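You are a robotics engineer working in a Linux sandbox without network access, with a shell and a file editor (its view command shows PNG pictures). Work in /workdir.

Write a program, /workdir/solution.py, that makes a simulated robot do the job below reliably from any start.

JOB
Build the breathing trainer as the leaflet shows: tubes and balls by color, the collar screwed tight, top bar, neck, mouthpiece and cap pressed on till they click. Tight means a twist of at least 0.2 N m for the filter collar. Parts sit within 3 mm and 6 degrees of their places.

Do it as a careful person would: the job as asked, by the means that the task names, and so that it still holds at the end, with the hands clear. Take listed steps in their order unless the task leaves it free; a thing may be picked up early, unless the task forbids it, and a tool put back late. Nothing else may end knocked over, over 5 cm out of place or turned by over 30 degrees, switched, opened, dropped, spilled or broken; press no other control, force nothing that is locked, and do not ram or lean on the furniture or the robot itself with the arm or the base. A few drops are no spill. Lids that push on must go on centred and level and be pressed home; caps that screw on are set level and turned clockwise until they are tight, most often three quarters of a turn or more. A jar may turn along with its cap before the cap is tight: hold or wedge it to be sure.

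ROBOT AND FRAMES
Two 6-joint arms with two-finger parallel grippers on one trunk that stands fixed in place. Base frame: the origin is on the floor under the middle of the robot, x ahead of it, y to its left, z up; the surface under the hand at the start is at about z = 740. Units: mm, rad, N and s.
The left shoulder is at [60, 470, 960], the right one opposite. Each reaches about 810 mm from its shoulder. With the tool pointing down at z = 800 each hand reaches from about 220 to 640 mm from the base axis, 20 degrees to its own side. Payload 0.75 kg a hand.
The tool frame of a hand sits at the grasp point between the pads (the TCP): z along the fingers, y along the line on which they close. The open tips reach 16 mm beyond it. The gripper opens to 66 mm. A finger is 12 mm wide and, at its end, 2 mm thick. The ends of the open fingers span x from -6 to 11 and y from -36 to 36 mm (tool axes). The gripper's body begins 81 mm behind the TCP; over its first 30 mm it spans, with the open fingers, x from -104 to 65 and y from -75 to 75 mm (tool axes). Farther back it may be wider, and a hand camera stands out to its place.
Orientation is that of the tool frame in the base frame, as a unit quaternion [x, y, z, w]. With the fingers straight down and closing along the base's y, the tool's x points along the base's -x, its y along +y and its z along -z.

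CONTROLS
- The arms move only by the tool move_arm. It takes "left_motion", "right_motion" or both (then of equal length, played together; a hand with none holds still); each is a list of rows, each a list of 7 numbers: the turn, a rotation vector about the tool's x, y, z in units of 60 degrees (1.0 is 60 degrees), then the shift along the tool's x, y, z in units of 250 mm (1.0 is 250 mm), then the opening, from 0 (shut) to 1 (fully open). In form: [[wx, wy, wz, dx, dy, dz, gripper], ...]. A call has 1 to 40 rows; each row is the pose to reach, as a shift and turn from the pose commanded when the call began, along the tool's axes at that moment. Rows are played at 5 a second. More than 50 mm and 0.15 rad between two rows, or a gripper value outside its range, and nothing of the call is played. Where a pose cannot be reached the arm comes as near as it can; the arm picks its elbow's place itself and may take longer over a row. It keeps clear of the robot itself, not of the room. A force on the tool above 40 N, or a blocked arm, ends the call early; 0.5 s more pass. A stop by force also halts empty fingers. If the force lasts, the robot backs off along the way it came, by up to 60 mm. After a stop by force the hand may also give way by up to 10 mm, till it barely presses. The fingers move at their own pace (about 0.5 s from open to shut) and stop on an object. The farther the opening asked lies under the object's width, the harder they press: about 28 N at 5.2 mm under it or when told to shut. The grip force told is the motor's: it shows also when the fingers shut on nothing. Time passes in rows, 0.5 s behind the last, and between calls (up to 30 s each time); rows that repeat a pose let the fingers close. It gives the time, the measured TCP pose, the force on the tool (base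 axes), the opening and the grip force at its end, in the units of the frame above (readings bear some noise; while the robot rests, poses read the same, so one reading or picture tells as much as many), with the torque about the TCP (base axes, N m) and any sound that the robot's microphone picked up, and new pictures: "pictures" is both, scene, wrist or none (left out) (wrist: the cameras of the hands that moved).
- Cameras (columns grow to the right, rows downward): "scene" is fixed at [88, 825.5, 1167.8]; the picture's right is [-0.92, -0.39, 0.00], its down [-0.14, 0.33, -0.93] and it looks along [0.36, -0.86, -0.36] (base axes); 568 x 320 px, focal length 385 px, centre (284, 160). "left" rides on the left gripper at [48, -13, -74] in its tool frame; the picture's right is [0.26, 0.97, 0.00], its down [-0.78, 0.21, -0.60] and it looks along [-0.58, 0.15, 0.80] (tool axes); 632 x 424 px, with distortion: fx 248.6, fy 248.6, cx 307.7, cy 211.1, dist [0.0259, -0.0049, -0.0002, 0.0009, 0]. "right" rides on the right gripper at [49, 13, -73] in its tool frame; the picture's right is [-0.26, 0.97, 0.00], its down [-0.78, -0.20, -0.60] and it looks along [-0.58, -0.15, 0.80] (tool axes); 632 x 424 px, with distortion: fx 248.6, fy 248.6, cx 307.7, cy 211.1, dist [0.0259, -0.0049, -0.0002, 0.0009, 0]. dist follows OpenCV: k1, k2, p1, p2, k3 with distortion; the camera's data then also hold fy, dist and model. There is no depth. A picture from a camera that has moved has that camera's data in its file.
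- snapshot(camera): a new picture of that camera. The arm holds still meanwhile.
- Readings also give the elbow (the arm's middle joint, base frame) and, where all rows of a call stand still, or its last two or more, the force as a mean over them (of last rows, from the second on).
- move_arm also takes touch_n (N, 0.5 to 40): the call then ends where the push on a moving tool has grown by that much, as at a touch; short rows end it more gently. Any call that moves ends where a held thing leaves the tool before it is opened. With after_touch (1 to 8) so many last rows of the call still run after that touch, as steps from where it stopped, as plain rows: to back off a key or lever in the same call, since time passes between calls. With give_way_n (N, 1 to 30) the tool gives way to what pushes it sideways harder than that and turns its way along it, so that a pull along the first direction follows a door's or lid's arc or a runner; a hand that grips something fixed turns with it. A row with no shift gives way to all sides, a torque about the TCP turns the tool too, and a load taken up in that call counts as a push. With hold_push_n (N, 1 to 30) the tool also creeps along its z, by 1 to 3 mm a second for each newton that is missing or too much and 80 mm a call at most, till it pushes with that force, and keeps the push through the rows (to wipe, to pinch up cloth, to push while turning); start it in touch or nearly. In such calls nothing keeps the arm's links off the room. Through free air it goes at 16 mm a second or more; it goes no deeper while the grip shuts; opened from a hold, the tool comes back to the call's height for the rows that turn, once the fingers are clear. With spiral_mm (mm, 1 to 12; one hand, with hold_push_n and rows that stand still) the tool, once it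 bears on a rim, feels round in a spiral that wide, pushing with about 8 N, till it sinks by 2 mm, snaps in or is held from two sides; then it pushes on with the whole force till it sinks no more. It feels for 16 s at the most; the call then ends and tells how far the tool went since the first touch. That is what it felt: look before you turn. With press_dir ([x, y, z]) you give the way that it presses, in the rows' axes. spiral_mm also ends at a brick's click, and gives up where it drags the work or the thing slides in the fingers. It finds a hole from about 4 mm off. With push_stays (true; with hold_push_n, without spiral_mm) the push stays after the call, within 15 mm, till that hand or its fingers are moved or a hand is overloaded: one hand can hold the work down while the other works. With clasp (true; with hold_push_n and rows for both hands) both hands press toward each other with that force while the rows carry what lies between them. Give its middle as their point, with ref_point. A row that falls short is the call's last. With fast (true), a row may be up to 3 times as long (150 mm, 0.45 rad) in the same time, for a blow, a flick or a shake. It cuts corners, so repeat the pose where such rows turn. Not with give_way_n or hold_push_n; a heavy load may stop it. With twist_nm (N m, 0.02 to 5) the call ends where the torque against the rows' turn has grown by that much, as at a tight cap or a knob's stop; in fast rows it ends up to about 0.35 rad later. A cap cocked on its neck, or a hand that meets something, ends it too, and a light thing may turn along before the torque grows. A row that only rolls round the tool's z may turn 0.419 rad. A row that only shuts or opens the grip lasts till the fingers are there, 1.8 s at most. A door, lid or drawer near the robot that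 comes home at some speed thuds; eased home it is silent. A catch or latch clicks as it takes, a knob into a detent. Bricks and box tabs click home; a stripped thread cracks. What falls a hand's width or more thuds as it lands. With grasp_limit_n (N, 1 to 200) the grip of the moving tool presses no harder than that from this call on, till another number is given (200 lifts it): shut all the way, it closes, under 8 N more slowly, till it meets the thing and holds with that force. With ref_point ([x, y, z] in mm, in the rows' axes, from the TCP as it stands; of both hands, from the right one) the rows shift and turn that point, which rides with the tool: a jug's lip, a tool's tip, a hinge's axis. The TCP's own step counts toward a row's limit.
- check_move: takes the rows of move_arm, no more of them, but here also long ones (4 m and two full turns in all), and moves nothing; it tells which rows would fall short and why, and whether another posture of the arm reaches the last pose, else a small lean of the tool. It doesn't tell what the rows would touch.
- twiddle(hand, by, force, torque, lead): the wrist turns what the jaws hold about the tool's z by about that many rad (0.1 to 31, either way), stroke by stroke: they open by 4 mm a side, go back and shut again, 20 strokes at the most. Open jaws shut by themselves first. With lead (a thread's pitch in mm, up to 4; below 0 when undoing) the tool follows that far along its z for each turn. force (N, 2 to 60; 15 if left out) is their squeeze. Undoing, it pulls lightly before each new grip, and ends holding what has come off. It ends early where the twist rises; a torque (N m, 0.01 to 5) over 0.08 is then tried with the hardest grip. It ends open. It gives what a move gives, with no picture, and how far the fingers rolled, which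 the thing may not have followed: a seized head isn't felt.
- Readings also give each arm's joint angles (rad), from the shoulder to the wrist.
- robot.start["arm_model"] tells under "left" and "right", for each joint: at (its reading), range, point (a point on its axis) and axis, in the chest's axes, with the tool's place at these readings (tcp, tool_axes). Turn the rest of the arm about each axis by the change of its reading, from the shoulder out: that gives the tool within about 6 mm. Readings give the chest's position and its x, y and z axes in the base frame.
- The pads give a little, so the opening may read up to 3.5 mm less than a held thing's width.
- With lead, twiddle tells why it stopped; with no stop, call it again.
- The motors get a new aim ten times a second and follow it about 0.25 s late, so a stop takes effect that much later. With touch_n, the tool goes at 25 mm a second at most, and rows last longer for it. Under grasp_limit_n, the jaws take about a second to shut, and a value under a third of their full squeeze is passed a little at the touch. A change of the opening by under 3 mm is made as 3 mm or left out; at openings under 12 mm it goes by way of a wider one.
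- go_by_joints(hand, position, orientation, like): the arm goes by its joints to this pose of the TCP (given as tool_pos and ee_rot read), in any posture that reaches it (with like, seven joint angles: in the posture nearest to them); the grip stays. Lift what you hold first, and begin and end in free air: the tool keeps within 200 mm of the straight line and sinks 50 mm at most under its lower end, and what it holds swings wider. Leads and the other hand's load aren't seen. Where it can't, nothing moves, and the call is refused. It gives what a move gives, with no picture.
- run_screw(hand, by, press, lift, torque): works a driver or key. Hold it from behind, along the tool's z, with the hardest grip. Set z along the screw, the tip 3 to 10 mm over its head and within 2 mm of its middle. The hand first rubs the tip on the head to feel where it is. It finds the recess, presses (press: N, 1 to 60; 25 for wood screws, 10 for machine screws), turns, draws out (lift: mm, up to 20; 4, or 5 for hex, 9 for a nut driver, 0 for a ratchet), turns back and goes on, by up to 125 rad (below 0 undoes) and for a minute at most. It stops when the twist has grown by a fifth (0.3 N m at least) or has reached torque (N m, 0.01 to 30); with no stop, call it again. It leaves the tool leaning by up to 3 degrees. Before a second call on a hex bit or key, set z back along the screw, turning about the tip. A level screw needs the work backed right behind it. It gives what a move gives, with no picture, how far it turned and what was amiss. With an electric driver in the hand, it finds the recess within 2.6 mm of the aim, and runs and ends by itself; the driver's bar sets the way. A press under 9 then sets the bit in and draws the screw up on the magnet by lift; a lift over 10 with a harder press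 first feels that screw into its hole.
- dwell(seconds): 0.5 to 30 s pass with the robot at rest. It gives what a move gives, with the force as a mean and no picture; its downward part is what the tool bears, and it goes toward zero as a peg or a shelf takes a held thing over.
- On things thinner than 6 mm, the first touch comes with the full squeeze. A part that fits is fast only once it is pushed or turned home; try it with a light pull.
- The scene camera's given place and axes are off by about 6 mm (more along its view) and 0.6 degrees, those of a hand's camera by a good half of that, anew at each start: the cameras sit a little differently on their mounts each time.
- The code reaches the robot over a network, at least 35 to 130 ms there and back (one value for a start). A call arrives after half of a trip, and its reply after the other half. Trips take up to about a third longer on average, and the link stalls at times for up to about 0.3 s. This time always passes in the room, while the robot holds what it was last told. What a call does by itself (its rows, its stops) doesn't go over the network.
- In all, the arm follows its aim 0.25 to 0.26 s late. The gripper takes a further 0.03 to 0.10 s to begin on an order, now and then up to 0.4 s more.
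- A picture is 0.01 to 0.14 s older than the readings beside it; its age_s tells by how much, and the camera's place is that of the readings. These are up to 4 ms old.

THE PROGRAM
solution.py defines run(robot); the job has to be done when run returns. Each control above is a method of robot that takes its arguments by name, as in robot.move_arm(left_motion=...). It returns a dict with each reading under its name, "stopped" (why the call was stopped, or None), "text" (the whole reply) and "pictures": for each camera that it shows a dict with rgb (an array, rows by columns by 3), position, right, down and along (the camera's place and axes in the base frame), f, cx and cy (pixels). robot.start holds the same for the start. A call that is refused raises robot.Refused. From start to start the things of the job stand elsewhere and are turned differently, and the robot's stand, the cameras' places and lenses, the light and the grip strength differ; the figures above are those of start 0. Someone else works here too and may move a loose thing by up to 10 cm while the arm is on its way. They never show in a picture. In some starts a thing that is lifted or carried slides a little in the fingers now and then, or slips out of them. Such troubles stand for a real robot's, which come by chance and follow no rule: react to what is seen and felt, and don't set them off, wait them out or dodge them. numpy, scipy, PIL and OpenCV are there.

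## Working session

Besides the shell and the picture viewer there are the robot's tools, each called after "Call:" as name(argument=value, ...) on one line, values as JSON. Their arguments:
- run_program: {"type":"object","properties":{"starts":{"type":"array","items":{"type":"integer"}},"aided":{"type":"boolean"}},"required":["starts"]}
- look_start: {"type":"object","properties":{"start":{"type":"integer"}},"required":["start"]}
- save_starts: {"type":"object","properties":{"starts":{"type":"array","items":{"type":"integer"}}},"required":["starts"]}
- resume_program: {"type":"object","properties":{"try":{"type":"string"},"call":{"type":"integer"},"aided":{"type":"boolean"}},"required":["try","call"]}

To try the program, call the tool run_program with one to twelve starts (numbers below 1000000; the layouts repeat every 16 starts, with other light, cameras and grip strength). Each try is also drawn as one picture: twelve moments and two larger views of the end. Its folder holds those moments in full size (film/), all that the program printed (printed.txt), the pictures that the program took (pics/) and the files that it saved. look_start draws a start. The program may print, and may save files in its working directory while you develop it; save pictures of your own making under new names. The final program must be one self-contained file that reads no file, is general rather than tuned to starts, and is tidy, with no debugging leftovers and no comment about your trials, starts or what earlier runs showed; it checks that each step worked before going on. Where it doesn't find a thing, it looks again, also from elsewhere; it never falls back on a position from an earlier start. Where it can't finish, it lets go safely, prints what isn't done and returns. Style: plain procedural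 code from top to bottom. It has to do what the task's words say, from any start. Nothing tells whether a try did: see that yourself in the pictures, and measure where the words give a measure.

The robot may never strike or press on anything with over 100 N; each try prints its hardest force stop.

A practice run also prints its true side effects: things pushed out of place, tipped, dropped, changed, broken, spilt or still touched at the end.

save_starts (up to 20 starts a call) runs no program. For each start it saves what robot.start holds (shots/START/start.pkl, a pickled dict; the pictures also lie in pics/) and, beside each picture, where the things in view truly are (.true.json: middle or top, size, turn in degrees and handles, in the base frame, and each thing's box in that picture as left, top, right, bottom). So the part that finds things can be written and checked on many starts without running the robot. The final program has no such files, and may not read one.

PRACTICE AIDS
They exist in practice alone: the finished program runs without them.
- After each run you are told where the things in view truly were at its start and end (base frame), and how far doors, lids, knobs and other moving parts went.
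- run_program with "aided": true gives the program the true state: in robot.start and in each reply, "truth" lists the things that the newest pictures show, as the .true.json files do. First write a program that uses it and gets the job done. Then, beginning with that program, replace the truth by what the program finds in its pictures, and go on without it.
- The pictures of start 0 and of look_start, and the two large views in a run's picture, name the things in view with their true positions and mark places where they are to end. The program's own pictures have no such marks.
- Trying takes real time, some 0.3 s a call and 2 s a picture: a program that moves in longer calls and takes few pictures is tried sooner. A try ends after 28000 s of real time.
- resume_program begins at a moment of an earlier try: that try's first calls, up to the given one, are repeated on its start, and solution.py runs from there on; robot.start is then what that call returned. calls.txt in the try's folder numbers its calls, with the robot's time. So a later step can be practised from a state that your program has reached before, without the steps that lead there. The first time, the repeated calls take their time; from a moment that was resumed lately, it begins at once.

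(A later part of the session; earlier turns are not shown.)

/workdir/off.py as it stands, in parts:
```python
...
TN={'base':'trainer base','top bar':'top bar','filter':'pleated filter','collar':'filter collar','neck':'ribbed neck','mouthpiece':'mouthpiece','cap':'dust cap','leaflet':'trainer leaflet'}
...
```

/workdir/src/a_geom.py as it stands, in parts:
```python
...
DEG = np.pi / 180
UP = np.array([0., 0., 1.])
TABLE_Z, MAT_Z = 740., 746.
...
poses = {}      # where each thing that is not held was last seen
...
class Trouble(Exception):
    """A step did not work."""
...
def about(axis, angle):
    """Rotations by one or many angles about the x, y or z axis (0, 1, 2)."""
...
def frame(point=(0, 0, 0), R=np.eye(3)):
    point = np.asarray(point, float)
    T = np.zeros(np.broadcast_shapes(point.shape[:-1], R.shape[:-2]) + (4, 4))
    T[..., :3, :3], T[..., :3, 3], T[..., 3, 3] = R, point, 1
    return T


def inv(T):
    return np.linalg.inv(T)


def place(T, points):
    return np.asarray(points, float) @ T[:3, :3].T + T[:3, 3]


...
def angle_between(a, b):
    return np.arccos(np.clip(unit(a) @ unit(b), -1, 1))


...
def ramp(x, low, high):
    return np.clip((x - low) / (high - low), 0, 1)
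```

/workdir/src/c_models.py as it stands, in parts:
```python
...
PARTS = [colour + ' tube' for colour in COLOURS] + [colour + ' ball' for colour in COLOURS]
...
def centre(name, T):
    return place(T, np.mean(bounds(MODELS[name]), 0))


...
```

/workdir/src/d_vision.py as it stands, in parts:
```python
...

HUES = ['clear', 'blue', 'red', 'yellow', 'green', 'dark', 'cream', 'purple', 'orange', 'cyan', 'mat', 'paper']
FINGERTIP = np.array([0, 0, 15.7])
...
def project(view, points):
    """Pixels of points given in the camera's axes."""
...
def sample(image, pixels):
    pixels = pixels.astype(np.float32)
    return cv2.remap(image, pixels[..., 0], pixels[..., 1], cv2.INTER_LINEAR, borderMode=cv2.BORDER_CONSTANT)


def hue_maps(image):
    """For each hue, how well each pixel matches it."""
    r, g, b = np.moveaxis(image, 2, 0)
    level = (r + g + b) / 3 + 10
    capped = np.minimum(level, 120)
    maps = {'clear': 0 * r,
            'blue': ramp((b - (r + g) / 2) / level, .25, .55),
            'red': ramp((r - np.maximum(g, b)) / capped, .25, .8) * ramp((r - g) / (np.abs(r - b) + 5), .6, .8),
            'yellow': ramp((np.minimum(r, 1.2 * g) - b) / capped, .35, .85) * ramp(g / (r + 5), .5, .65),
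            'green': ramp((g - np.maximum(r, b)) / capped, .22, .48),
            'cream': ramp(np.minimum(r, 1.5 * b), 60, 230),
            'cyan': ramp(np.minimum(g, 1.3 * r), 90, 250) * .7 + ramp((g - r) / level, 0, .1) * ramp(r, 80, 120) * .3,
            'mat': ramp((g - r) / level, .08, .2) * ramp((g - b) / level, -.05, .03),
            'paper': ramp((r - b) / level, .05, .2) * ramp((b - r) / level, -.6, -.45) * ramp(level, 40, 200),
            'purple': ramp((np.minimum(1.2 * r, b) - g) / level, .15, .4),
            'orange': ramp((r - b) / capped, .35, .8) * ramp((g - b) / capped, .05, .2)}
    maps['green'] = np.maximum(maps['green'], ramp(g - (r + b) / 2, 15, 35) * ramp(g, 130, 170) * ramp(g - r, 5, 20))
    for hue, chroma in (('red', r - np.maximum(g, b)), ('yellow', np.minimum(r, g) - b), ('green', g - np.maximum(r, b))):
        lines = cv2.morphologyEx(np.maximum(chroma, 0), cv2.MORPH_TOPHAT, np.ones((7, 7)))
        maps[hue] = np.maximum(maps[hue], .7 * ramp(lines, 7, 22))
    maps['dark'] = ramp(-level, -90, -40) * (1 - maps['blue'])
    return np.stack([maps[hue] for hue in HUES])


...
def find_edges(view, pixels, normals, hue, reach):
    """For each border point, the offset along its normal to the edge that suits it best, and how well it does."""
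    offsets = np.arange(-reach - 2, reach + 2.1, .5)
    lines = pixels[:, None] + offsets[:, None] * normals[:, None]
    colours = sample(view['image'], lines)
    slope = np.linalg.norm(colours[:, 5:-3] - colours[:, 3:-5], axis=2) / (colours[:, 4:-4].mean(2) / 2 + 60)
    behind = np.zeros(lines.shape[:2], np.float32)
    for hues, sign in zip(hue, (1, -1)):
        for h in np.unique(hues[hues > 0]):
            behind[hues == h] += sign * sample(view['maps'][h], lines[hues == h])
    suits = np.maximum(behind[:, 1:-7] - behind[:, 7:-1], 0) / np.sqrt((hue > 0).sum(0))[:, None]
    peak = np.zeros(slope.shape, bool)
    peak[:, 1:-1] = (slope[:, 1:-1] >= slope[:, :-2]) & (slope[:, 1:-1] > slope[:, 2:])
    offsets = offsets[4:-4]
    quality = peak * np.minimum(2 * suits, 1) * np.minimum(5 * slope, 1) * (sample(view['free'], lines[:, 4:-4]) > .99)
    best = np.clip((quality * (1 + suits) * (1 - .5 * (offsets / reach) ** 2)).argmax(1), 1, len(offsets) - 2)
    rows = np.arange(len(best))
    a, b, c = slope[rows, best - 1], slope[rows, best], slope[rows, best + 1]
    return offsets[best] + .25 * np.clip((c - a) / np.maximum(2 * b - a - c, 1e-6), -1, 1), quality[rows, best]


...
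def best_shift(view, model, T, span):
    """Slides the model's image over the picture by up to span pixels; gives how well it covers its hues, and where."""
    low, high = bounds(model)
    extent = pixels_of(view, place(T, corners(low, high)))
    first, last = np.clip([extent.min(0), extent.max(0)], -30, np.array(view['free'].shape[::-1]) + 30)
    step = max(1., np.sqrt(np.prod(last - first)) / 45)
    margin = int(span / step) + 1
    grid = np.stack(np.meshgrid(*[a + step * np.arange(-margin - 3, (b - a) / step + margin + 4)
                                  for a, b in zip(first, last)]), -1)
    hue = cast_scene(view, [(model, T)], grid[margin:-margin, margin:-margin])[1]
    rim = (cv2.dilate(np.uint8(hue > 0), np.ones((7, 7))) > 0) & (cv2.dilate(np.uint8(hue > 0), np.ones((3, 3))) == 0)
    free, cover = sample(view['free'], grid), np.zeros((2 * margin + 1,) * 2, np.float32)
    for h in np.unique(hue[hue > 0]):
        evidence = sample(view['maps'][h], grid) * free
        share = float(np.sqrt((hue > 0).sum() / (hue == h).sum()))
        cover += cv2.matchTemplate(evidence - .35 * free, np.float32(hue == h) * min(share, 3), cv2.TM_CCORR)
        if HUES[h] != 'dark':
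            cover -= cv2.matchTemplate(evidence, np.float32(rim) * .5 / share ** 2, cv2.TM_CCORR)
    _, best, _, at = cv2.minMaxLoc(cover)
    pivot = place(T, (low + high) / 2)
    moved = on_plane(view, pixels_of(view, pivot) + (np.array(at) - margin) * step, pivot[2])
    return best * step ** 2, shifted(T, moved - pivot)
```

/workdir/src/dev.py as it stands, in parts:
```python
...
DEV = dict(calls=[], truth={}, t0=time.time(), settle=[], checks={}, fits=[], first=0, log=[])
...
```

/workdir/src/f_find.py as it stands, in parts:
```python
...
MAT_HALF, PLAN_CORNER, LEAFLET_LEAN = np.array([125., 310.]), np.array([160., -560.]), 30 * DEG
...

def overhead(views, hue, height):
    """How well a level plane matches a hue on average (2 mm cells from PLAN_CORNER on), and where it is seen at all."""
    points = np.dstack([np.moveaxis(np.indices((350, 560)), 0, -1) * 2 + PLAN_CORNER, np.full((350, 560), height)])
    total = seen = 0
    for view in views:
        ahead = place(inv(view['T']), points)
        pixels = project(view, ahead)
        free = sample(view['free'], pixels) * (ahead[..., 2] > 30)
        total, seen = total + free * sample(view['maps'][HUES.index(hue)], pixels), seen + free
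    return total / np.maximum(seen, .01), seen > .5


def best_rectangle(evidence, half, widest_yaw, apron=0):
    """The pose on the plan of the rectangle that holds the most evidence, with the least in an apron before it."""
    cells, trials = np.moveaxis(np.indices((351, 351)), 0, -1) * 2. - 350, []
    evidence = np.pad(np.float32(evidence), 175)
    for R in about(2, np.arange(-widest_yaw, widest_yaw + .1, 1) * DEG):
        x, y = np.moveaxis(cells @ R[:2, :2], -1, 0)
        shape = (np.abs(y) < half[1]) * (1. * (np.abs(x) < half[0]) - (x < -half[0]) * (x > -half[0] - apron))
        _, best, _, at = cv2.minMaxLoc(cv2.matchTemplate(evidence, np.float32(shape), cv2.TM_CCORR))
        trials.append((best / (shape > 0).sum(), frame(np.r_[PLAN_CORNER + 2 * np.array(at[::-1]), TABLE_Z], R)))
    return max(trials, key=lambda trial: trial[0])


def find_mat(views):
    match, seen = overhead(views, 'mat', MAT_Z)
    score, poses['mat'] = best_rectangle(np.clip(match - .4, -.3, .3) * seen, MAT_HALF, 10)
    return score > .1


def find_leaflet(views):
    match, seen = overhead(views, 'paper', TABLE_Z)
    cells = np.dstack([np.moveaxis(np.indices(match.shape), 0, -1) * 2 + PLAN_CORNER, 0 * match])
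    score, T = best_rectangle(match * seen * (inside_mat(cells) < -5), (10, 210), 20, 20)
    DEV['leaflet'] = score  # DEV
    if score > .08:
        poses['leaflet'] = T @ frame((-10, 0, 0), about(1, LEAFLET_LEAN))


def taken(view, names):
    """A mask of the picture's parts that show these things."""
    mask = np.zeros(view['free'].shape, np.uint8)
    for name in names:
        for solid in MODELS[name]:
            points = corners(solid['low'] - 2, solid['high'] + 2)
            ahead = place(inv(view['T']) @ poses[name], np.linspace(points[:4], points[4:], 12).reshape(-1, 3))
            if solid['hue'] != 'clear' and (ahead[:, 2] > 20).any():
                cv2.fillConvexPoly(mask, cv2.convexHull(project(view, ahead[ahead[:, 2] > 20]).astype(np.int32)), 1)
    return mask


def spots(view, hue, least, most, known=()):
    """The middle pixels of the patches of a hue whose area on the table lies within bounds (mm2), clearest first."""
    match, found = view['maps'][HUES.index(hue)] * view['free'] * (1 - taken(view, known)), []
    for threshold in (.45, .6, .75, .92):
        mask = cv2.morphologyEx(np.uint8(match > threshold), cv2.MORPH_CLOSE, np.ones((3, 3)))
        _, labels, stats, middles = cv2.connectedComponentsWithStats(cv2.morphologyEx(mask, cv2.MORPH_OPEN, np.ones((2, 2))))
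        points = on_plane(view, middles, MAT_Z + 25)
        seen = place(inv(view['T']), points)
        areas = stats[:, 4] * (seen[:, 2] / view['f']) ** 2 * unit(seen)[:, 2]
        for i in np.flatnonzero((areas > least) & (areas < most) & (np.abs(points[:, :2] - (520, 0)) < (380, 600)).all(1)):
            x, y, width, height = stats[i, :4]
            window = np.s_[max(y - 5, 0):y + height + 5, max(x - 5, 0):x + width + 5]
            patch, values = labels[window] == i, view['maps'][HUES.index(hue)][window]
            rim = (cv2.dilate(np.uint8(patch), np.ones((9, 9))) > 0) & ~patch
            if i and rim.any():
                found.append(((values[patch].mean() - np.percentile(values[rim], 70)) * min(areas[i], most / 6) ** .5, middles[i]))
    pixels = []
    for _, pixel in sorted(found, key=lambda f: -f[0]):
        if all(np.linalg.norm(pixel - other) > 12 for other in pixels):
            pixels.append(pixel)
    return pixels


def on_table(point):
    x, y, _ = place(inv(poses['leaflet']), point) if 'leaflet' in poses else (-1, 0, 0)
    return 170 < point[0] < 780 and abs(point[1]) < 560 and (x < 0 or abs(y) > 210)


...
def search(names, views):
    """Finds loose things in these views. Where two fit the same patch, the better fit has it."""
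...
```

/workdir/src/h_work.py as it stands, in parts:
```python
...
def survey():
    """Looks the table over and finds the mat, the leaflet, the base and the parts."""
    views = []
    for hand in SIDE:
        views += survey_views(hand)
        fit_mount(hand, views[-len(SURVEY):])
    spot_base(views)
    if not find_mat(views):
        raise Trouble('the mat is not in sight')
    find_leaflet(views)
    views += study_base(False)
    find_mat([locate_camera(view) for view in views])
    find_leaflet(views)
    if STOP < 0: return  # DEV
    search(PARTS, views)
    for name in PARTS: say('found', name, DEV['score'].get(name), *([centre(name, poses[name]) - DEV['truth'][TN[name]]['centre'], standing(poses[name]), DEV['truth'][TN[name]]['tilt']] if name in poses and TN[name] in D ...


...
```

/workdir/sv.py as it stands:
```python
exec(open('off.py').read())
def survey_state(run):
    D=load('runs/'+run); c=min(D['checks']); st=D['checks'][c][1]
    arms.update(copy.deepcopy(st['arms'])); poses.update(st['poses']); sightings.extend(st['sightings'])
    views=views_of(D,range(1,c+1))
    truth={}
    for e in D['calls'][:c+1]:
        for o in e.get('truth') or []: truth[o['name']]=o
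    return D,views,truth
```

Call:
run_program(starts=[16,33,18,19,20,21,22,23,24,27,28,30], aided=true)

```text
start 16: the program ran to its end; ended at 139 s after 43 calls; force stops 0; side effects: none; picture: runs/017_start16/film.png
truly, at the start (base frame, mm): trainer base middle [386.0, 54.0, 808.0], turned 171.0 degrees; red banded tube middle [564.0, 218.0, 755.0], turned 87.0 degrees; red float ball middle [365.0, 185.0, 760.0], turned -90.0 degrees; yellow banded tube middle [445.0, 185.0, 798.0], turned -90.0 degrees; yellow float ball middle [393.0, 405.0, 752.0], turned -176.0 degrees; green banded tube middle [445.0, 295.0, 798.0], turned -90.0 degrees; green float ball middle [398.0, 235.0, 758.0], turned -90.0 degrees; pleated filter middle [287.0, -352.0, 753.0], turned -55.0 degrees; top bar middle [290.0, 235.0, 757.0], turned -90.0 degrees; filter collar middle [466.0, -141.0, 765.0], turned -19.0 degrees; ribbed neck middle [339.0, -246.0, 758.0], turned -135.0 degrees; mouthpiece middle [389.0, -148.0, 758.0], turned 130.0 degrees; dust cap middle [273.0, -176.0, 755.0], turned -147.0 degrees; trainer board middle [370.0, 30.0, 745.0], turned -90.0 degrees
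truly, at the end (base frame, mm): trainer base middle [386.0, 54.0, 808.0], turned 171.0 degrees; red banded tube middle [564.0, 218.0, 755.0], turned 87.0 degrees; red float ball middle [365.0, 185.0, 760.0], turned -90.0 degrees; yellow banded tube middle [445.0, 185.0, 798.0], turned -90.0 degrees; yellow float ball middle [393.0, 405.0, 752.0], turned -176.0 degrees; green banded tube middle [445.0, 295.0, 798.0], turned -90.0 degrees; green float ball middle [398.0, 235.0, 758.0], turned -90.0 degrees; pleated filter middle [287.0, -352.0, 753.0], turned -55.0 degrees; top bar middle [290.0, 235.0, 757.0], turned -90.0 degrees; filter collar middle [466.0, -141.0, 765.0], turned -19.0 degrees; ribbed neck middle [339.0, -246.0, 758.0], turned -135.0 degrees; mouthpiece middle [389.0, -148.0, 758.0], turned 130.0 degrees; dust cap middle [273.0, -176.0, 755.0], turned -147.0 degrees; trainer board middle [370.0, 30.0, 745.0], turned -90.0 degrees; trainer leaflet middle [719.0, 44.0, 873.0], turned -90.0 degrees

start 33: the program ran to its end; ended at 108 s after 43 calls; force stops 0; side effects: none; picture: runs/017_start33/film.png
truly, at the start (base frame, mm): trainer base middle [589.0, 85.0, 806.0], turned 179.0 degrees; red banded tube middle [662.0, 296.0, 792.0], turned 118.0 degrees; red float ball middle [436.0, 215.0, 758.0], turned 13.0 degrees; yellow banded tube middle [579.0, 223.0, 798.0], turned 21.0 degrees; yellow float ball middle [473.0, 375.0, 758.0], turned 51.0 degrees; green banded tube middle [527.0, 345.0, 798.0], turned 1.0 degrees; green float ball middle [465.0, 290.0, 760.0], turned -90.0 degrees; pleated filter middle [309.0, -245.0, 753.0], turned 175.0 degrees; top bar middle [390.0, 285.0, 757.0], turned -90.0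 degrees; filter collar middle [507.0, -72.0, 765.0], turned -59.0 degrees; ribbed neck middle [419.0, -288.0, 752.0], turned -96.0 degrees; mouthpiece middle [440.0, -100.0, 763.0], turned -90.0 degrees; dust cap middle [362.0, -142.0, 755.0], turned 76.0 degrees; trainer board middle [470.0, 80.0, 745.0], turned -90.0 degrees
truly, at the end (base frame, mm): trainer base middle [589.0, 85.0, 806.0], turned 179.0 degrees; red banded tube middle [662.0, 296.0, 792.0], turned 118.0 degrees; red float ball middle [436.0, 215.0, 758.0], turned 13.0 degrees; yellow banded tube middle [579.0, 223.0, 798.0], turned 21.0 degrees; yellow float ball middle [473.0, 375.0, 758.0], turned 51.0 degrees; green banded tube middle [527.0, 345.0, 798.0], turned 1.0 degrees; green float ball middle [465.0, 290.0, 760.0], turned -90.0 degrees; pleated filter middle [309.0, -245.0, 753.0], turned 175.0 degrees; top bar middle [390.0, 285.0, 757.0], turned -90.0 degrees; filter collar middle [507.0, -72.0, 765.0], turned -59.0 degrees; ribbed neck middle [419.0, -288.0, 752.0], turned -96.0 degrees; mouthpiece middle [440.0, -100.0, 763.0], turned -90.0 degrees; dust cap middle [362.0, -142.0, 755.0], turned 76.0 degrees; trainer board middle [470.0, 80.0, 745.0], turned -90.0 degrees; trainer leaflet middle [835.0, 86.0, 873.0], turned -89.0 degrees; green school t-shirt middle [778.0, 445.0, 772.0], its own corners (two of the hem, then the upper outer ends) [[699.0, 440.0, 741.0], [771.0, 448.0, 741.0], [827.0, 346.0, 741.0], [723.0, 522.0, 741.0]], the middle of its top edge [862.0, 422.0, 745.0], 20% lying open

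start 18: the program ran to its end; ended at 112 s after 43 calls; force stops 0; side effects: none; picture: runs/017_start18/film.png
truly, at the start (base frame, mm): trainer base middle [363.0, -49.0, 808.0], turned -17.0 degrees; red banded tube middle [492.0, 190.0, 798.0], turned 145.0 degrees; red float ball middle [398.0, 146.0, 758.0], turned 155.0 degrees; yellow banded tube middle [472.0, 106.0, 798.0], turned 171.0 degrees; yellow float ball middle [439.0, 363.0, 752.0], turned -103.0 degrees; green banded tube middle [445.0, 245.0, 798.0], turned -90.0 degrees; green float ball middle [365.0, 190.0, 760.0], turned -90.0 degrees; pleated filter middle [355.0, -410.0, 753.0], turned -64.0 degrees; top bar middle [290.0, 185.0, 757.0], turned -90.0 degrees; filter collar middle [494.0, -204.0, 765.0], turned 12.0 degrees; ribbed neck middle [378.0, -327.0, 758.0], turned 55.0 degrees; mouthpiece middle [387.0, -197.0, 758.0], turned -42.0 degrees; dust cap middle [286.0, -239.0, 755.0], turned 22.0 degrees; trainer board middle [370.0, -20.0, 745.0], turned -90.0 degrees
truly, at the end (base frame, mm): trainer base middle [363.0, -49.0, 808.0], turned -17.0 degrees; red banded tube middle [492.0, 190.0, 798.0], turned 145.0 degrees; red float ball middle [398.0, 146.0, 758.0], turned 155.0 degrees; yellow banded tube middle [472.0, 106.0, 798.0], turned 171.0 degrees; yellow float ball middle [439.0, 363.0, 752.0], turned -103.0 degrees; green banded tube middle [445.0, 245.0, 798.0], turned -90.0 degrees; green float ball middle [365.0, 190.0, 760.0], turned -90.0 degrees; pleated filter middle [355.0, -410.0, 753.0], turned -64.0 degrees; top bar middle [290.0, 185.0, 757.0], turned -90.0 degrees; filter collar middle [494.0, -204.0, 765.0], turned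 12.0 degrees; ribbed neck middle [378.0, -327.0, 758.0], turned 55.0 degrees; mouthpiece middle [387.0, -197.0, 758.0], turned -42.0 degrees; dust cap middle [286.0, -239.0, 755.0], turned 22.0 degrees; trainer board middle [370.0, -20.0, 745.0], turned -90.0 degrees; trainer leaflet middle [698.0, -28.0, 873.0], turned -87.0 degrees

start 19: the program ran to its end; ended at 131 s after 43 calls; force stops 0; side effects: none; picture: runs/017_start19/film.png
truly, at the start (base frame, mm): trainer base middle [496.0, 80.0, 808.0], turned -90.0 degrees; red banded tube middle [654.0, 283.0, 792.0], turned 96.0 degrees; red float ball middle [465.0, 235.0, 760.0], turned -90.0 degrees; yellow banded tube middle [647.0, 214.0, 755.0], turned 90.0 degrees; yellow float ball middle [402.0, 427.0, 752.0], turned -102.0 degrees; green banded tube middle [565.0, 329.0, 798.0], turned 126.0 degrees; green float ball middle [502.0, 238.0, 758.0], turned 97.0 degrees; pleated filter middle [505.0, -216.0, 759.0], turned 176.0 degrees; top bar middle [390.0, 285.0, 757.0], turned -90.0 degrees; filter collar middle [501.0, -85.0, 765.0], turned 140.0 degrees; ribbed neck middle [428.0, -178.0, 758.0], turned -48.0 degrees; mouthpiece middle [419.0, -101.0, 758.0], turned 93.0 degrees; dust cap middle [312.0, -120.0, 749.0], turned 85.0 degrees; trainer board middle [470.0, 80.0, 745.0], turned -90.0 degrees
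truly, at the end (base frame, mm): trainer base middle [496.0, 80.0, 808.0], turned -90.0 degrees; red banded tube middle [654.0, 283.0, 792.0], turned 96.0 degrees; red float ball middle [465.0, 235.0, 760.0], turned -90.0 degrees; yellow banded tube middle [647.0, 214.0, 755.0], turned 90.0 degrees; yellow float ball middle [402.0, 427.0, 752.0], turned -102.0 degrees; green banded tube middle [565.0, 329.0, 798.0], turned 126.0 degrees; green float ball middle [502.0, 238.0, 758.0], turned 97.0 degrees; pleated filter middle [505.0, -216.0, 759.0], turned 176.0 degrees; top bar middle [390.0, 285.0, 757.0], turned -90.0 degrees; filter collar middle [501.0, -85.0, 765.0], turned 140.0 degrees; ribbed neck middle [428.0, -178.0, 758.0], turned -48.0 degrees; mouthpiece middle [419.0, -101.0, 758.0], turned 93.0 degrees; dust cap middle [312.0, -120.0, 749.0], turned 85.0 degrees; trainer board middle [470.0, 80.0, 745.0], turned -90.0 degrees; trainer leaflet middle [802.0, 89.0, 873.0], turned -89.0 degrees

start 20: the program ran to its end; ended at 113 s after 43 calls; force stops 0; side effects: none; picture: runs/017_start20/film.png
truly, at the start (base frame, mm): trainer base middle [337.0, 24.0, 807.0], turned -21.0 degrees; red banded tube middle [612.0, 204.0, 792.0], turned 159.0 degrees; red float ball middle [441.0, 171.0, 758.0], turned -49.0 degrees; yellow banded tube middle [622.0, 146.0, 755.0], turned 86.0 degrees; yellow float ball middle [428.0, 339.0, 758.0], turned -134.0 degrees; green banded tube middle [619.0, 290.0, 755.0], turned -87.0 degrees; green float ball middle [450.0, 243.0, 758.0], turned 167.0 degrees; pleated filter middle [575.0, -284.0, 751.0], turned -100.0 degrees; top bar middle [340.0, 235.0, 757.0], turned -90.0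 degrees; filter collar middle [557.0, -161.0, 763.0], turned -8.0 degrees; ribbed neck middle [541.0, -352.0, 752.0], turned 142.0 degrees; mouthpiece middle [444.0, -124.0, 758.0], turned -62.0 degrees; dust cap middle [387.0, -214.0, 755.0], turned -43.0 degrees; trainer board middle [420.0, 30.0, 745.0], turned -90.0 degrees
truly, at the end (base frame, mm): trainer base middle [337.0, 24.0, 807.0], turned -21.0 degrees; red banded tube middle [612.0, 204.0, 792.0], turned 159.0 degrees; red float ball middle [441.0, 171.0, 758.0], turned -49.0 degrees; yellow banded tube middle [622.0, 146.0, 755.0], turned 86.0 degrees; yellow float ball middle [428.0, 339.0, 758.0], turned -134.0 degrees; green banded tube middle [619.0, 290.0, 755.0], turned -87.0 degrees; green float ball middle [450.0, 243.0, 758.0], turned 167.0 degrees; pleated filter middle [575.0, -284.0, 751.0], turned -100.0 degrees; top bar middle [340.0, 235.0, 757.0], turned -90.0 degrees; filter collar middle [557.0, -161.0, 763.0], turned -8.0 degrees; ribbed neck middle [541.0, -352.0, 752.0], turned 142.0 degrees; mouthpiece middle [444.0, -124.0, 758.0], turned -62.0 degrees; dust cap middle [387.0, -214.0, 755.0], turned -43.0 degrees; trainer board middle [420.0, 30.0, 745.0], turned -90.0 degrees; trainer leaflet middle [775.0, 21.0, 873.0], turned -96.0 degrees

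start 21: the program ran to its end; ended at 113 s after 43 calls; force stops 0; side effects: none; picture: runs/017_start21/film.png
truly, at the start (base frame, mm): trainer base middle [389.0, -19.0, 808.0], turned 1.0 degrees; red banded tube middle [617.0, 176.0, 755.0], turned 90.0 degrees; red float ball middle [395.0, 109.0, 758.0], turned -137.0 degrees; yellow banded tube middle [495.0, 135.0, 798.0], turned -90.0 degrees; yellow float ball middle [415.0, 245.0, 760.0], turned -90.0 degrees; green banded tube middle [495.0, 245.0, 798.0], turned -90.0 degrees; green float ball middle [452.0, 169.0, 758.0], turned -87.0 degrees; pleated filter middle [530.0, -300.0, 759.0], turned 42.0 degrees; top bar middle [340.0, 185.0, 757.0], turned -90.0 degrees; filter collar middle [544.0, -202.0, 765.0], turned 37.0 degrees; ribbed neck middle [524.0, -408.0, 752.0], turned -90.0 degrees; mouthpiece middle [460.0, -187.0, 758.0], turned -96.0 degrees; dust cap middle [369.0, -263.0, 755.0], turned -116.0 degrees; trainer board middle [420.0, -20.0, 745.0], turned -90.0 degrees
truly, at the end (base frame, mm): trainer base middle [389.0, -19.0, 808.0], turned 1.0 degrees; red banded tube middle [617.0, 176.0, 755.0], turned 90.0 degrees; red float ball middle [395.0, 109.0, 758.0], turned -137.0 degrees; yellow banded tube middle [495.0, 135.0, 798.0], turned -90.0 degrees; yellow float ball middle [415.0, 245.0, 760.0], turned -90.0 degrees; green banded tube middle [495.0, 245.0, 798.0], turned -90.0 degrees; green float ball middle [452.0, 169.0, 758.0], turned -87.0 degrees; pleated filter middle [530.0, -300.0, 759.0], turned 42.0 degrees; top bar middle [340.0, 185.0, 757.0], turned -90.0 degrees; filter collar middle [544.0, -202.0, 765.0], turned 37.0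 degrees; ribbed neck middle [524.0, -408.0, 752.0], turned -90.0 degrees; mouthpiece middle [460.0, -187.0, 758.0], turned -96.0 degrees; dust cap middle [369.0, -263.0, 755.0], turned -116.0 degrees; trainer board middle [420.0, -20.0, 745.0], turned -90.0 degrees; trainer leaflet middle [749.0, -13.0, 873.0], turned -98.0 degrees

start 22: the program did not end by itself; ended at 98 s after 39 calls; force stops 0; side effects: none; picture: runs/017_start22/film.png
truly, at the start (base frame, mm): trainer base middle [496.0, -20.0, 808.0], turned -90.0 degrees; red banded tube middle [644.0, 156.0, 767.0], turned -76.0 degrees; red float ball middle [444.0, 110.0, 758.0], turned -90.0 degrees; yellow banded tube middle [525.0, 136.0, 798.0], turned -172.0 degrees; yellow float ball middle [489.0, 284.0, 758.0], turned 100.0 degrees; green banded tube middle [581.0, 240.0, 798.0], turned 28.0 degrees; green float ball middle [465.0, 190.0, 760.0], turned -90.0 degrees; pleated filter middle [530.0, -401.0, 753.0], turned -102.0 degrees; top bar middle [390.0, 185.0, 757.0], turned -90.0 degrees; filter collar middle [552.0, -175.0, 765.0], turned -37.0 degrees; ribbed neck middle [487.0, -309.0, 758.0], turned -131.0 degrees; mouthpiece middle [420.0, -163.0, 758.0], turned -136.0 degrees; dust cap middle [335.0, -225.0, 753.0], turned -126.0 degrees; trainer board middle [470.0, -20.0, 745.0], turned -90.0 degrees
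truly, at the end (base frame, mm): trainer base middle [496.0, -20.0, 808.0], turned -90.0 degrees; red banded tube middle [644.0, 156.0, 767.0], turned -76.0 degrees; red float ball middle [444.0, 110.0, 758.0], turned -90.0 degrees; yellow banded tube middle [525.0, 136.0, 798.0], turned -172.0 degrees; yellow float ball middle [489.0, 284.0, 758.0], turned 100.0 degrees; green banded tube middle [581.0, 240.0, 798.0], turned 28.0 degrees; green float ball middle [465.0, 190.0, 760.0], turned -90.0 degrees; pleated filter middle [530.0, -401.0, 753.0], turned -102.0 degrees; top bar middle [390.0, 185.0, 757.0], turned -90.0 degrees; filter collar middle [552.0, -175.0, 765.0], turned -37.0 degrees; ribbed neck middle [487.0, -309.0, 758.0], turned -131.0 degrees; mouthpiece middle [420.0, -163.0, 758.0], turned -136.0 degrees; dust cap middle [335.0, -225.0, 753.0], turned -126.0 degrees; trainer board middle [470.0, -20.0, 745.0], turned -90.0 degrees; trainer leaflet middle [788.0, -36.0, 873.0], turned -89.0 degrees

start 23: the program ran to its end; ended at 102 s after 43 calls; force stops 0; side effects: none; picture: runs/017_start23/film.png
truly, at the start (base frame, mm): trainer base middle [386.0, 99.0, 807.0], turned -174.0 degrees; red banded tube middle [556.0, 281.0, 798.0], turned -9.0 degrees; red float ball middle [465.0, 235.0, 760.0], turned -90.0 degrees; yellow banded tube middle [663.0, 199.0, 756.0], turned 87.0 degrees; yellow float ball middle [440.0, 385.0, 758.0], turned 3.0 degrees; green banded tube middle [545.0, 345.0, 798.0], turned -90.0 degrees; green float ball middle [465.0, 290.0, 760.0], turned -90.0 degrees; pleated filter middle [630.0, -247.0, 753.0], turned -114.0 degrees; top bar middle [390.0, 285.0, 757.0], turned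 -90.0 degrees; filter collar middle [495.0, -82.0, 765.0], turned -118.0 degrees; ribbed neck middle [448.0, -288.0, 752.0], turned -133.0 degrees; mouthpiece middle [403.0, -110.0, 758.0], turned -42.0 degrees; dust cap middle [303.0, -122.0, 749.0], turned 39.0 degrees; trainer board middle [470.0, 80.0, 745.0], turned -90.0 degrees
truly, at the end (base frame, mm): trainer base middle [386.0, 99.0, 807.0], turned -174.0 degrees; red banded tube middle [556.0, 281.0, 798.0], turned -9.0 degrees; red float ball middle [465.0, 235.0, 760.0], turned -90.0 degrees; yellow banded tube middle [663.0, 199.0, 756.0], turned 87.0 degrees; yellow float ball middle [440.0, 385.0, 758.0], turned 3.0 degrees; green banded tube middle [545.0, 345.0, 798.0], turned -90.0 degrees; green float ball middle [465.0, 290.0, 760.0], turned -90.0 degrees; pleated filter middle [630.0, -247.0, 753.0], turned -114.0 degrees; top bar middle [390.0, 285.0, 757.0], turned -90.0 degrees; filter collar middle [495.0, -82.0, 765.0], turned -118.0 degrees; ribbed neck middle [448.0, -288.0, 752.0], turned -133.0 degrees; mouthpiece middle [403.0, -110.0, 758.0], turned -42.0 degrees; dust cap middle [303.0, -122.0, 749.0], turned 39.0 degrees; trainer board middle [470.0, 80.0, 745.0], turned -90.0 degrees; trainer leaflet middle [820.0, 98.0, 873.0], turned -90.0 degrees

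start 24: the program ran to its end; ended at 109 s after 43 calls; force stops 0; side effects: none; picture: runs/017_start24/film.png
truly, at the start (base frame, mm): trainer base middle [388.0, 22.0, 808.0], turned 24.0 degrees; red banded tube middle [505.0, 238.0, 798.0], turned -90.0 degrees; red float ball middle [426.0, 183.0, 760.0], turned -90.0 degrees; yellow banded tube middle [547.0, 180.0, 798.0], turned -84.0 degrees; yellow float ball middle [515.0, 412.0, 752.0], turned 84.0 degrees; green banded tube middle [471.0, 291.0, 798.0], turned -107.0 degrees; green float ball middle [425.0, 238.0, 760.0], turned -90.0 degrees; pleated filter middle [327.0, -253.0, 759.0], turned 55.0 degrees; top bar middle [350.0, 233.0, 757.0], turned -90.0 degrees; filter collar middle [507.0, -115.0, 765.0], turned 71.0 degrees; ribbed neck middle [394.0, -277.0, 758.0], turned -3.0 degrees; mouthpiece middle [376.0, -144.0, 758.0], turned 147.0 degrees; dust cap middle [319.0, -200.0, 755.0], turned 25.0 degrees; trainer board middle [432.0, 28.0, 745.0], turned -90.0 degrees; trainer leaflet middle [739.0, 28.0, 873.0], turned -95.0 degrees
truly, at the end (base frame, mm): trainer base middle [388.0, 22.0, 808.0], turned 24.0 degrees; red banded tube middle [505.0, 238.0, 798.0], turned -90.0 degrees; red float ball middle [426.0, 183.0, 760.0], turned -90.0 degrees; yellow banded tube middle [547.0, 180.0, 798.0], turned -84.0 degrees; yellow float ball middle [515.0, 412.0, 752.0], turned 84.0 degrees; green banded tube middle [471.0, 291.0, 798.0], turned -107.0 degrees; green float ball middle [425.0, 238.0, 760.0], turned -90.0 degrees; pleated filter middle [327.0, -253.0, 759.0], turned 55.0 degrees; top bar middle [350.0, 233.0, 757.0], turned -90.0 degrees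; filter collar middle [507.0, -115.0, 765.0], turned 71.0 degrees; ribbed neck middle [394.0, -277.0, 758.0], turned -3.0 degrees; mouthpiece middle [376.0, -144.0, 758.0], turned 147.0 degrees; dust cap middle [319.0, -200.0, 755.0], turned 25.0 degrees; trainer board middle [432.0, 28.0, 745.0], turned -90.0 degrees; trainer leaflet middle [739.0, 28.0, 873.0], turned -95.0 degrees

start 27: the program ran to its end; ended at 130 s after 43 calls; force stops 0; side effects: none; picture: runs/017_start27/film.png
truly, at the start (base frame, mm): trainer base middle [469.0, -48.0, 806.0], turned -5.0 degrees; red banded tube middle [539.0, 198.0, 792.0], turned 152.0 degrees; red float ball middle [365.0, 135.0, 760.0], turned -90.0 degrees; yellow banded tube middle [491.0, 123.0, 798.0], turned -35.0 degrees; yellow float ball middle [379.0, 375.0, 752.0], turned 90.0 degrees; green banded tube middle [457.0, 223.0, 798.0], turned -64.0 degrees; green float ball middle [345.0, 178.0, 758.0], turned 126.0 degrees; pleated filter middle [282.0, -353.0, 751.0], turned 178.0 degrees; top bar middle [290.0, 185.0, 757.0], turned -90.0 degrees; filter collar middle [463.0, -185.0, 765.0], turned -116.0 degrees; ribbed neck middle [360.0, -290.0, 782.0], turned -90.0 degrees; mouthpiece middle [345.0, -163.0, 758.0], turned -74.0 degrees; dust cap middle [277.0, -260.0, 755.0], turned 158.0 degrees; trainer board middle [370.0, -20.0, 745.0], turned -90.0 degrees; trainer leaflet middle [704.0, -26.0, 873.0], turned -90.0 degrees
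truly, at the end (base frame, mm): trainer base middle [469.0, -48.0, 806.0], turned -5.0 degrees; red float ball middle [365.0, 135.0, 760.0], turned -90.0 degrees; yellow banded tube middle [491.0, 123.0, 798.0], turned -35.0 degrees; yellow float ball middle [379.0, 375.0, 752.0], turned 90.0 degrees; green banded tube middle [457.0, 223.0, 798.0], turned -64.0 degrees; green float ball middle [345.0, 178.0, 758.0], turned 126.0 degrees; pleated filter middle [282.0, -353.0, 751.0], turned 178.0 degrees; top bar middle [290.0, 185.0, 757.0], turned -90.0 degrees; filter collar middle [463.0, -185.0, 765.0], turned -116.0 degrees; ribbed neck middle [360.0, -290.0, 782.0], turned -90.0 degrees; mouthpiece middle [345.0, -163.0, 758.0], turned -74.0 degrees; dust cap middle [277.0, -260.0, 755.0], turned 158.0 degrees; trainer board middle [370.0, -20.0, 745.0], turned -90.0 degrees; trainer leaflet middle [704.0, -26.0, 873.0], turned -90.0 degrees

start 28: the program ran to its end; ended at 132 s after 43 calls; force stops 0; side effects: none; picture: runs/017_start28/film.png
truly, at the start (base frame, mm): trainer base middle [478.0, 65.0, 808.0], turned -170.0 degrees; red banded tube middle [661.0, 256.0, 792.0], turned -3.0 degrees; red float ball middle [461.0, 216.0, 758.0], turned -32.0 degrees; yellow banded tube middle [517.0, 236.0, 798.0], turned 3.0 degrees; yellow float ball middle [478.0, 350.0, 758.0], turned -144.0 degrees; green banded tube middle [567.0, 345.0, 798.0], turned 136.0 degrees; green float ball middle [493.0, 292.0, 758.0], turned -156.0 degrees; pleated filter middle [346.0, -184.0, 759.0], turned 29.0 degrees; top bar middle [386.0, 289.0, 757.0], turned -90.0 degrees; filter collar middle [553.0, -102.0, 765.0], turned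 -87.0 degrees; ribbed neck middle [475.0, -276.0, 752.0], turned -104.0 degrees; mouthpiece middle [480.0, -70.0, 758.0], turned -115.0 degrees; dust cap middle [350.0, -120.0, 755.0], turned -99.0 degrees; trainer board middle [467.0, 84.0, 745.0], turned -90.0 degrees
truly, at the end (base frame, mm): trainer base middle [478.0, 65.0, 808.0], turned -170.0 degrees; red banded tube middle [661.0, 256.0, 792.0], turned -3.0 degrees; red float ball middle [461.0, 216.0, 758.0], turned -32.0 degrees; yellow banded tube middle [517.0, 236.0, 798.0], turned 3.0 degrees; yellow float ball middle [478.0, 350.0, 758.0], turned -144.0 degrees; green banded tube middle [567.0, 345.0, 798.0], turned 136.0 degrees; green float ball middle [493.0, 292.0, 758.0], turned -156.0 degrees; pleated filter middle [346.0, -184.0, 759.0], turned 29.0 degrees; top bar middle [386.0, 289.0, 757.0], turned -90.0 degrees; filter collar middle [553.0, -102.0, 765.0], turned -87.0 degrees; ribbed neck middle [475.0, -276.0, 752.0], turned -104.0 degrees; mouthpiece middle [480.0, -70.0, 758.0], turned -115.0 degrees; dust cap middle [350.0, -120.0, 755.0], turned -99.0 degrees; trainer board middle [467.0, 84.0, 745.0], turned -90.0 degrees

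start 30: the program ran to its end; ended at 109 s after 43 calls; force stops 0; side effects: none; picture: runs/017_start30/film.png
truly, at the start (base frame, mm): trainer base middle [472.0, -47.0, 808.0], turned -143.0 degrees; red banded tube middle [652.0, 180.0, 792.0], turned 91.0 degrees; red float ball middle [510.0, 167.0, 758.0], turned 12.0 degrees; yellow banded tube middle [643.0, 104.0, 792.0], turned -150.0 degrees; yellow float ball middle [625.0, 349.0, 752.0], turned 72.0 degrees; green banded tube middle [559.0, 238.0, 798.0], turned 171.0 degrees; green float ball middle [439.0, 195.0, 758.0], turned -161.0 degrees; pleated filter middle [508.0, -386.0, 753.0], turned -97.0 degrees; top bar middle [390.0, 185.0, 757.0], turned -90.0 degrees; filter collar middle [592.0, -191.0, 765.0], turned -70.0 degrees; ribbed neck middle [407.0, -309.0, 758.0], turned -172.0 degrees; mouthpiece middle [413.0, -214.0, 758.0], turned -64.0 degrees; dust cap middle [317.0, -243.0, 749.0], turned 118.0 degrees; trainer board middle [470.0, -20.0, 745.0], turned -90.0 degrees
truly, at the end (base frame, mm): trainer base middle [472.0, -47.0, 808.0], turned -143.0 degrees; red banded tube middle [652.0, 180.0, 792.0], turned 91.0 degrees; red float ball middle [510.0, 167.0, 758.0], turned 12.0 degrees; yellow banded tube middle [643.0, 104.0, 792.0], turned -150.0 degrees; yellow float ball middle [625.0, 349.0, 752.0], turned 72.0 degrees; green banded tube middle [559.0, 238.0, 798.0], turned 171.0 degrees; green float ball middle [439.0, 195.0, 758.0], turned -161.0 degrees; pleated filter middle [508.0, -386.0, 753.0], turned -97.0 degrees; top bar middle [390.0, 185.0, 757.0], turned -90.0 degrees; filter collar middle [592.0, -191.0, 765.0], turned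 -70.0 degrees; ribbed neck middle [407.0, -309.0, 758.0], turned -172.0 degrees; mouthpiece middle [413.0, -214.0, 758.0], turned -64.0 degrees; dust cap middle [317.0, -243.0, 749.0], turned 118.0 degrees; trainer board middle [470.0, -20.0, 745.0], turned -90.0 degrees; trainer leaflet middle [831.0, -8.0, 873.0], turned -92.0 degrees
```

```bash
cd /workdir; cat /tmp/top.txt | cut -c1-150; tail -5 runs/017_start22/log.txt | cut -c1-300; tail -5 runs/017_start22/printed.txt; tail -3 runs/017_start22/calls.txt | cut -c1-300; ls runs/017_start22; grep -h CHECK runs/017*/log.txt; free -m
```

```text
%CPU COMMAND 4.9 kdamond.0 0.0 process_a+ 0.0 kthreadd 0.0 pool_work+ 0.0 kworker/R+ 
%CPU COMMAND 0.0 process_a+ 0.0 kthreadd 0.0 pool_work+ 0.0 kworker/R+ 0.0 kworker/R+ 
%CPU COMMAND 4.9 python3.13 0.0 process_a+ 0.0 kthreadd 0.0 pool_work+ 0.0 kworker/R+ 
%CPU COMMAND 4.9 python3.13 0.0 process_a+ 0.0 kthreadd 0.0 pool_work+ 0.0 kworker/R+ 
%CPU COMMAND 4.9 python3.13 4.9 kdamond.0 0.0 process_a+ 0.0 kthreadd 0.0 pool_work+ 
%CPU COMMAND 0.0 process_a+ 0.0 kthreadd 0.0 pool_work+ 0.0 kworker/R+ 0.0 kworker/R+ 
%CPU COMMAND 98.5 python3.13 79.8 python3.13 9.4 python3.13 4.7 top 0.0 process_a+ 
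%CPU COMMAND 14.6 python3.13 4.9 kdamond.0 0.0 process_a+ 0.0 kthreadd 0.0 pool_work+ 
%CPU COMMAND 80.6 python3.13 37.9 python3.13 37.9 python3.13 33.2 python3.13 0.0 process_a+ 
%CPU COMMAND 17.5 python3.13 17.5 python3.13 13.1 process_a+ 13.1 python3.13 13.1 python3.13 
%CPU COMMAND 4.9 process_a+ 4.9 python3.13 4.9 kworker/0+ 0.0 kthreadd 0.0 pool_work+ 
%CPU COMMAND 30.7 python3.13 26.3 python3.13 26.3 python3.13 21.9 python3.13 17.5 python3.13 
[30]   fit sight base score 0.75 115 err [-6.5 -0.1 -3.4] tilt 0 0
[30]   fit sight base score 0.74 146 err [-2.6 -1.7 -5.1] tilt 0 0
[36]   fit sight base score 0.77 338 err [-4.2  0.7 -1.5] tilt 0 0
[36]   fit sight base score 0.74 324 err [-3.3  0.4 -1. ] tilt 0 0
[36]   fit sight base score 0.78 327 err [-4.   1.3  1.5] tilt 0 0
37 92.7 s move_arm
38 97.5 s move_arm
39 98.3 s move_arm
calls.txt
film
film.png
log.txt
pics
printed.txt
solution.py
[43] CHECK survey real 348 sim 138.8
[43] CHECK survey real 341 sim 111.5
[43] CHECK survey real 335 sim 131.0
[43] CHECK survey real 342 sim 113.2
[43] CHECK survey real 322 sim 112.6
[43] CHECK survey real 324 sim 101.5
[43] CHECK survey real 326 sim 108.7
[43] CHECK survey real 339 sim 130.0
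[43] CHECK survey real 342 sim 131.6
[43] CHECK survey real 316 sim 108.9
[43] CHECK survey real 332 sim 107.6
               total        used        free      shared  buff/cache   available
Mem:            3984         359        3473          13         373        3625
Swap:              0           0           0
```

```bash
cd /workdir && dmesg 2>/dev/null | tail -3; export OMP_NUM_THREADS=1 OPENBLAS_NUM_THREADS=1; python - <<'E'
s=open('src/d_vision.py').read()
s=s.replace("""    return np.stack([maps[hue] for hue in HUES])
""","""    return {hue: np.uint8(255 * match) for hue, match in maps.items()}


def hue_at(view, hue, pixels):
    return sample(view['maps'][hue], pixels) / np.float32(255)
""")
s=s.replace("""    maps = {'clear': 0 * r,
            'blue'""","""    maps = {'blue'""")
s=s.replace("""            'paper': ramp((r - b) / level, .05, .2) * ramp((b - r) / level, -.6, -.45) * ramp(level, 40, 200),
""","")
s=s.replace("'cyan', 'mat', 'paper']","'cyan']")
s=s.replace("sign * sample(view['maps'][h], lines[hues == h])","sign * hue_at(view, HUES[h], lines[hues == h])")
s=s.replace("sample(view['maps'][h], grid) * free","hue_at(view, HUES[h], grid) * free")
open('src/d_vision.py','w').write(s)
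s=open('src/f_find.py').read()
s=s.replace("sample(view['maps'][HUES.index(hue)], pixels)","hue_at(view, hue, pixels)")
s=s.replace("view['maps'][HUES.index(hue)] * view['free'] * (1 - taken(view, known))","view['maps'][hue] / 255 * view['free'] * (1 - taken(view, known))")
s=s.replace("view['maps'][HUES.index(hue)][window]","view['maps'][hue][window] / 255")
a=s.index("def overhead"); b=s.index("def taken")
s=s[:a]+'''def overhead(views, hue, height):
    """How well a level plane matches a hue on average (2 mm cells from PLAN_CORNER on), and where it is seen at all."""
    points = np.dstack([np.moveaxis(np.indices((350, 560)), 0, -1) * 2 + PLAN_CORNER, np.full((350, 560), height)])
    total = seen = 0
    for view in views:
        ahead = place(inv(view['T']), points)
        pixels = project(view, ahead)
        free = sample(view['free'], pixels) * (ahead[..., 2] > 30)
        total, seen = total + free * hue_at(view, hue, pixels), seen + free
    return total / np.maximum(seen, .01), seen > .5, points


def best_rectangle(evidence, half, allowed=1, apron=0):
    """The pose on the plan of the rectangle that holds the most evidence, with the least in an apron before it."""
    cells, trials = np.moveaxis(np.indices((351, 351)), 0, -1) * 2. - 350, []
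    evidence = np.pad(np.float32(evidence), 175)
    for R in about(2, np.arange(-14, 15) * DEG):
        x, y = np.moveaxis(cells @ R[:2, :2], -1, 0)
        shape = (np.abs(y) < half[1]) * (1. * (np.abs(x) < half[0]) - (x < -half[0]) * (x > -half[0] - apron))
        _, best, _, at = cv2.minMaxLoc(cv2.matchTemplate(evidence, np.float32(shape), cv2.TM_CCORR) * allowed)
        trials.append((best / (shape > 0).sum(), frame(np.r_[PLAN_CORNER + 2 * np.array(at[::-1]), TABLE_Z], R)))
    return max(trials, key=lambda trial: trial[0])


def find_mat(views):
    """Finds the mat, and the foot of the leaflet that stands behind it."""
    match, seen, _ = overhead(views, 'mat', MAT_Z)
    score, poses['mat'] = best_rectangle(np.clip(match - .4, -.3, .3) * seen, MAT_HALF)
    if score < .1:
        raise Trouble('the mat is not in sight')
    match, seen, points = overhead(views, 'cream', TABLE_Z)
    x, y, _ = np.moveaxis(place(inv(poses['mat']), points), -1, 0)
    score, T = best_rectangle(match * seen, (8, 210), (x > MAT_HALF[0] + 40) & (np.abs(y) < 100), 16)
    DEV['leaflet'] = score  # DEV
    poses['leaflet'] = T @ frame((-8, 0, 0), about(1, LEAFLET_LEAN))


'''+s[b:]
s=s.replace("x, y, _ = place(inv(poses['leaflet']), point) if 'leaflet' in poses else (-1, 0, 0)","x, y, _ = place(inv(poses['leaflet']), point)")
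open('src/f_find.py','w').write(s)
s=open('src/h_work.py').read()
s=s.replace("""    if not find_mat(views):
        raise Trouble('the mat is not in sight')
    find_leaflet(views)
""","""    find_mat(views)
""").replace("""for view in views])
    find_leaflet(views)
""","""for view in views])
""")
open('src/h_work.py','w').write(s)
E
cat > bs.py <<'E'
# bs.py runs... : survey benchmark
exec(open('sv.py').read())
only=os.environ.get('ONLY'); names=only.split(',') if only else PARTS
for run in sys.argv[1:]:
    D,views,truth=survey_state(run); t=time.time()
    for n in PARTS: poses.pop(n,None)
    find_mat(views); o=truth.get('trainer leaflet'); s=run[4:]+' leaflet %.2f'%DEV['leaflet']
    if o:
        R=about(2,(o['yaw']+90)*DEG); s+=' %s %d'%(np.round((poses['leaflet'][:3,3]-(np.array(o['centre'])-R@[96.5,0,0]))[:2]), np.arctan2(-poses['leaflet'][0,1],poses['leaflet'][1,1])/DEG-o['yaw']-90)
    if only!='none':
        DEV['score']={}; search(names,views)
        off=np.median([centre(n,poses[n])-truth[TN[n]]['centre'] for n in names if n in poses],0)
        for n in names:
            o=truth[TN[n]]
            if n not in poses: s+=' | %s MISSING'%n; continue
            e=np.linalg.norm(centre(n,poses[n])-o['centre']-off); tilt=angle_between(poses[n][:3,2],UP)/DEG
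            bad=e>9 or ('ball' not in n and abs(min(tilt,180-tilt)-min(o['tilt'],180-o['tilt']))>25)
            s+=' | %s %.2f%s'%(n[0]+n.split()[-1][:3] if ' ' in n else n[:4],DEV['score'][n],' BAD e%d t%d/%d'%(e,tilt,o['tilt']) if bad else ' (%d)'%e if e>4.5 else '')
        pickle.dump(dict(poses),open('runs/'+run+'/found.pkl','wb'))
    print(s,'t',int(time.time()-t),flush=True)
E
cat > par.sh <<'E'
#!/bin/bash
# par.sh script args... : splits args over 2 procs
export OMP_NUM_THREADS=1 OPENBLAS_NUM_THREADS=1
s=$1; shift; printf '%s\n' "$@" | xargs -P2 -n1 python $s
E
chmod +x par.sh; echo 017_start{16,33,18,19,20,21,23,24,27,28,30} 014_start10 014_start13 > sruns; time ./par.sh bs.py $(cat sruns)
```

```text
start33 leaflet 0.50 [ 7. -2.] -1 | rtub 0.83 | ytub 0.89 | gtub 0.84 | rbal 0.76 | ybal 0.82 | gbal 0.78 | tbar 0.88 | filt 0.86 | coll 0.86 | neck 0.77 | mout 0.81 | cap 0.92 t 58
start16 leaflet 0.57 [2. 2.] 0 | rtub 0.77 | ytub 0.76 | gtub 0.74 | rbal 0.73 | ybal 0.72 | gbal 0.67 | tbar 0.83 | filt 0.77 | coll 0.72 | neck 0.63 | mout 0.85 | cap 0.90 t 59
start19 leaflet 0.53 [ 4. -5.] -1 | rtub 0.81 | ytub 0.75 | gtub 0.79 | rbal 0.79 | ybal 0.80 | gbal 0.56 | tbar 0.89 | filt 0.90 | coll 0.90 | neck 0.76 | mout 0.91 | cap 0.90 t 50
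start18 leaflet 0.62 [2. 5.] 0 | rtub 0.76 | ytub 0.82 | gtub 0.70 | rbal 0.82 | ybal 0.82 | gbal 0.68 | tbar 0.89 | filt 0.87 | coll 0.68 | neck 0.65 | mout 0.83 | cap 0.86 t 65
start20 leaflet 0.59 [-1. -6.] 0 | rtub 0.86 | ytub 0.84 | gtub 0.83 | rbal 0.81 | ybal 0.78 | gbal 0.71 | tbar 0.94 | filt 0.89 | coll 0.82 | neck 0.73 | mout 0.89 | cap 0.92 t 50
start21 leaflet 0.59 [5. 5.] 1 | rtub 0.83 | ytub 0.84 | gtub 0.86 | rbal 0.79 | ybal 0.76 | gbal 0.60 | tbar 0.94 | filt 0.87 (4) | coll 0.70 | neck 0.63 (5) | mout 0.83 | cap 0.89 t 59
start23 leaflet 0.47 [2. 6.] 0 | rtub 0.84 | ytub 0.80 | gtub 0.78 | rbal 0.72 | ybal 0.71 | gbal 0.69 | tbar 0.88 | filt 0.72 | coll 0.78 | neck 0.56 | mout 0.86 | cap 0.89 t 51
start24 leaflet 0.48 [ 7. 14.] 0 | rtub 0.82 | ytub 0.80 | gtub 0.80 | rbal 0.83 | ybal 0.79 | gbal 0.78 | tbar 0.94 | filt 0.81 (4) | coll 0.83 | neck 0.56 (5) | mout 0.87 | cap 0.89 t 64
start27 leaflet 0.60 [6. 0.] 0 | rtub 0.87 | ytub 0.90 | gtub 0.83 | rbal 0.76 | ybal 0.85 | gbal 0.68 | tbar 0.83 | filt 0.86 | coll 0.86 | neck 0.61 | mout 0.87 | cap 0.92 t 65
start28 leaflet 0.53 [ 5. -4.] 0 | rtub 0.80 | ytub 0.84 | gtub 0.73 | rbal 0.84 | ybal 0.77 | gbal 0.70 | tbar 0.91 | filt 0.78 | coll 0.83 | neck 0.72 | mout 0.89 | cap 0.88 t 57
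start30 leaflet 0.49 [-1. -3.] 0 | rtub 0.82 | ytub 0.80 | gtub 0.74 | rbal 0.71 | ybal 0.64 | gbal 0.56 | tbar 0.84 | filt 0.71 | coll 0.76 | neck 0.68 | mout 0.81 | cap 0.94 t 50
start10 leaflet 0.58 [ 0. -2.] 0 | rtub 0.80 | ytub 0.78 | gtub 0.85 | rbal 0.76 | ybal 0.80 | gbal 0.52 | tbar 0.91 | filt 0.97 | coll 0.85 | neck 0.74 | mout 0.84 | cap 0.90 t 66
start13 leaflet 0.56 [4. 6.] 1 | rtub 0.73 | ytub 0.82 | gtub 0.62 | rbal 0.69 | ybal 0.80 | gbal 0.60 | tbar 0.83 | filt 0.90 (6) | coll 0.78 (5) | neck 0.69 (5) | mout 0.81 (4) | cap 0.94 (5) t 67
real	6m46.864s
user	12m59.111s
sys	0m2.861s
```

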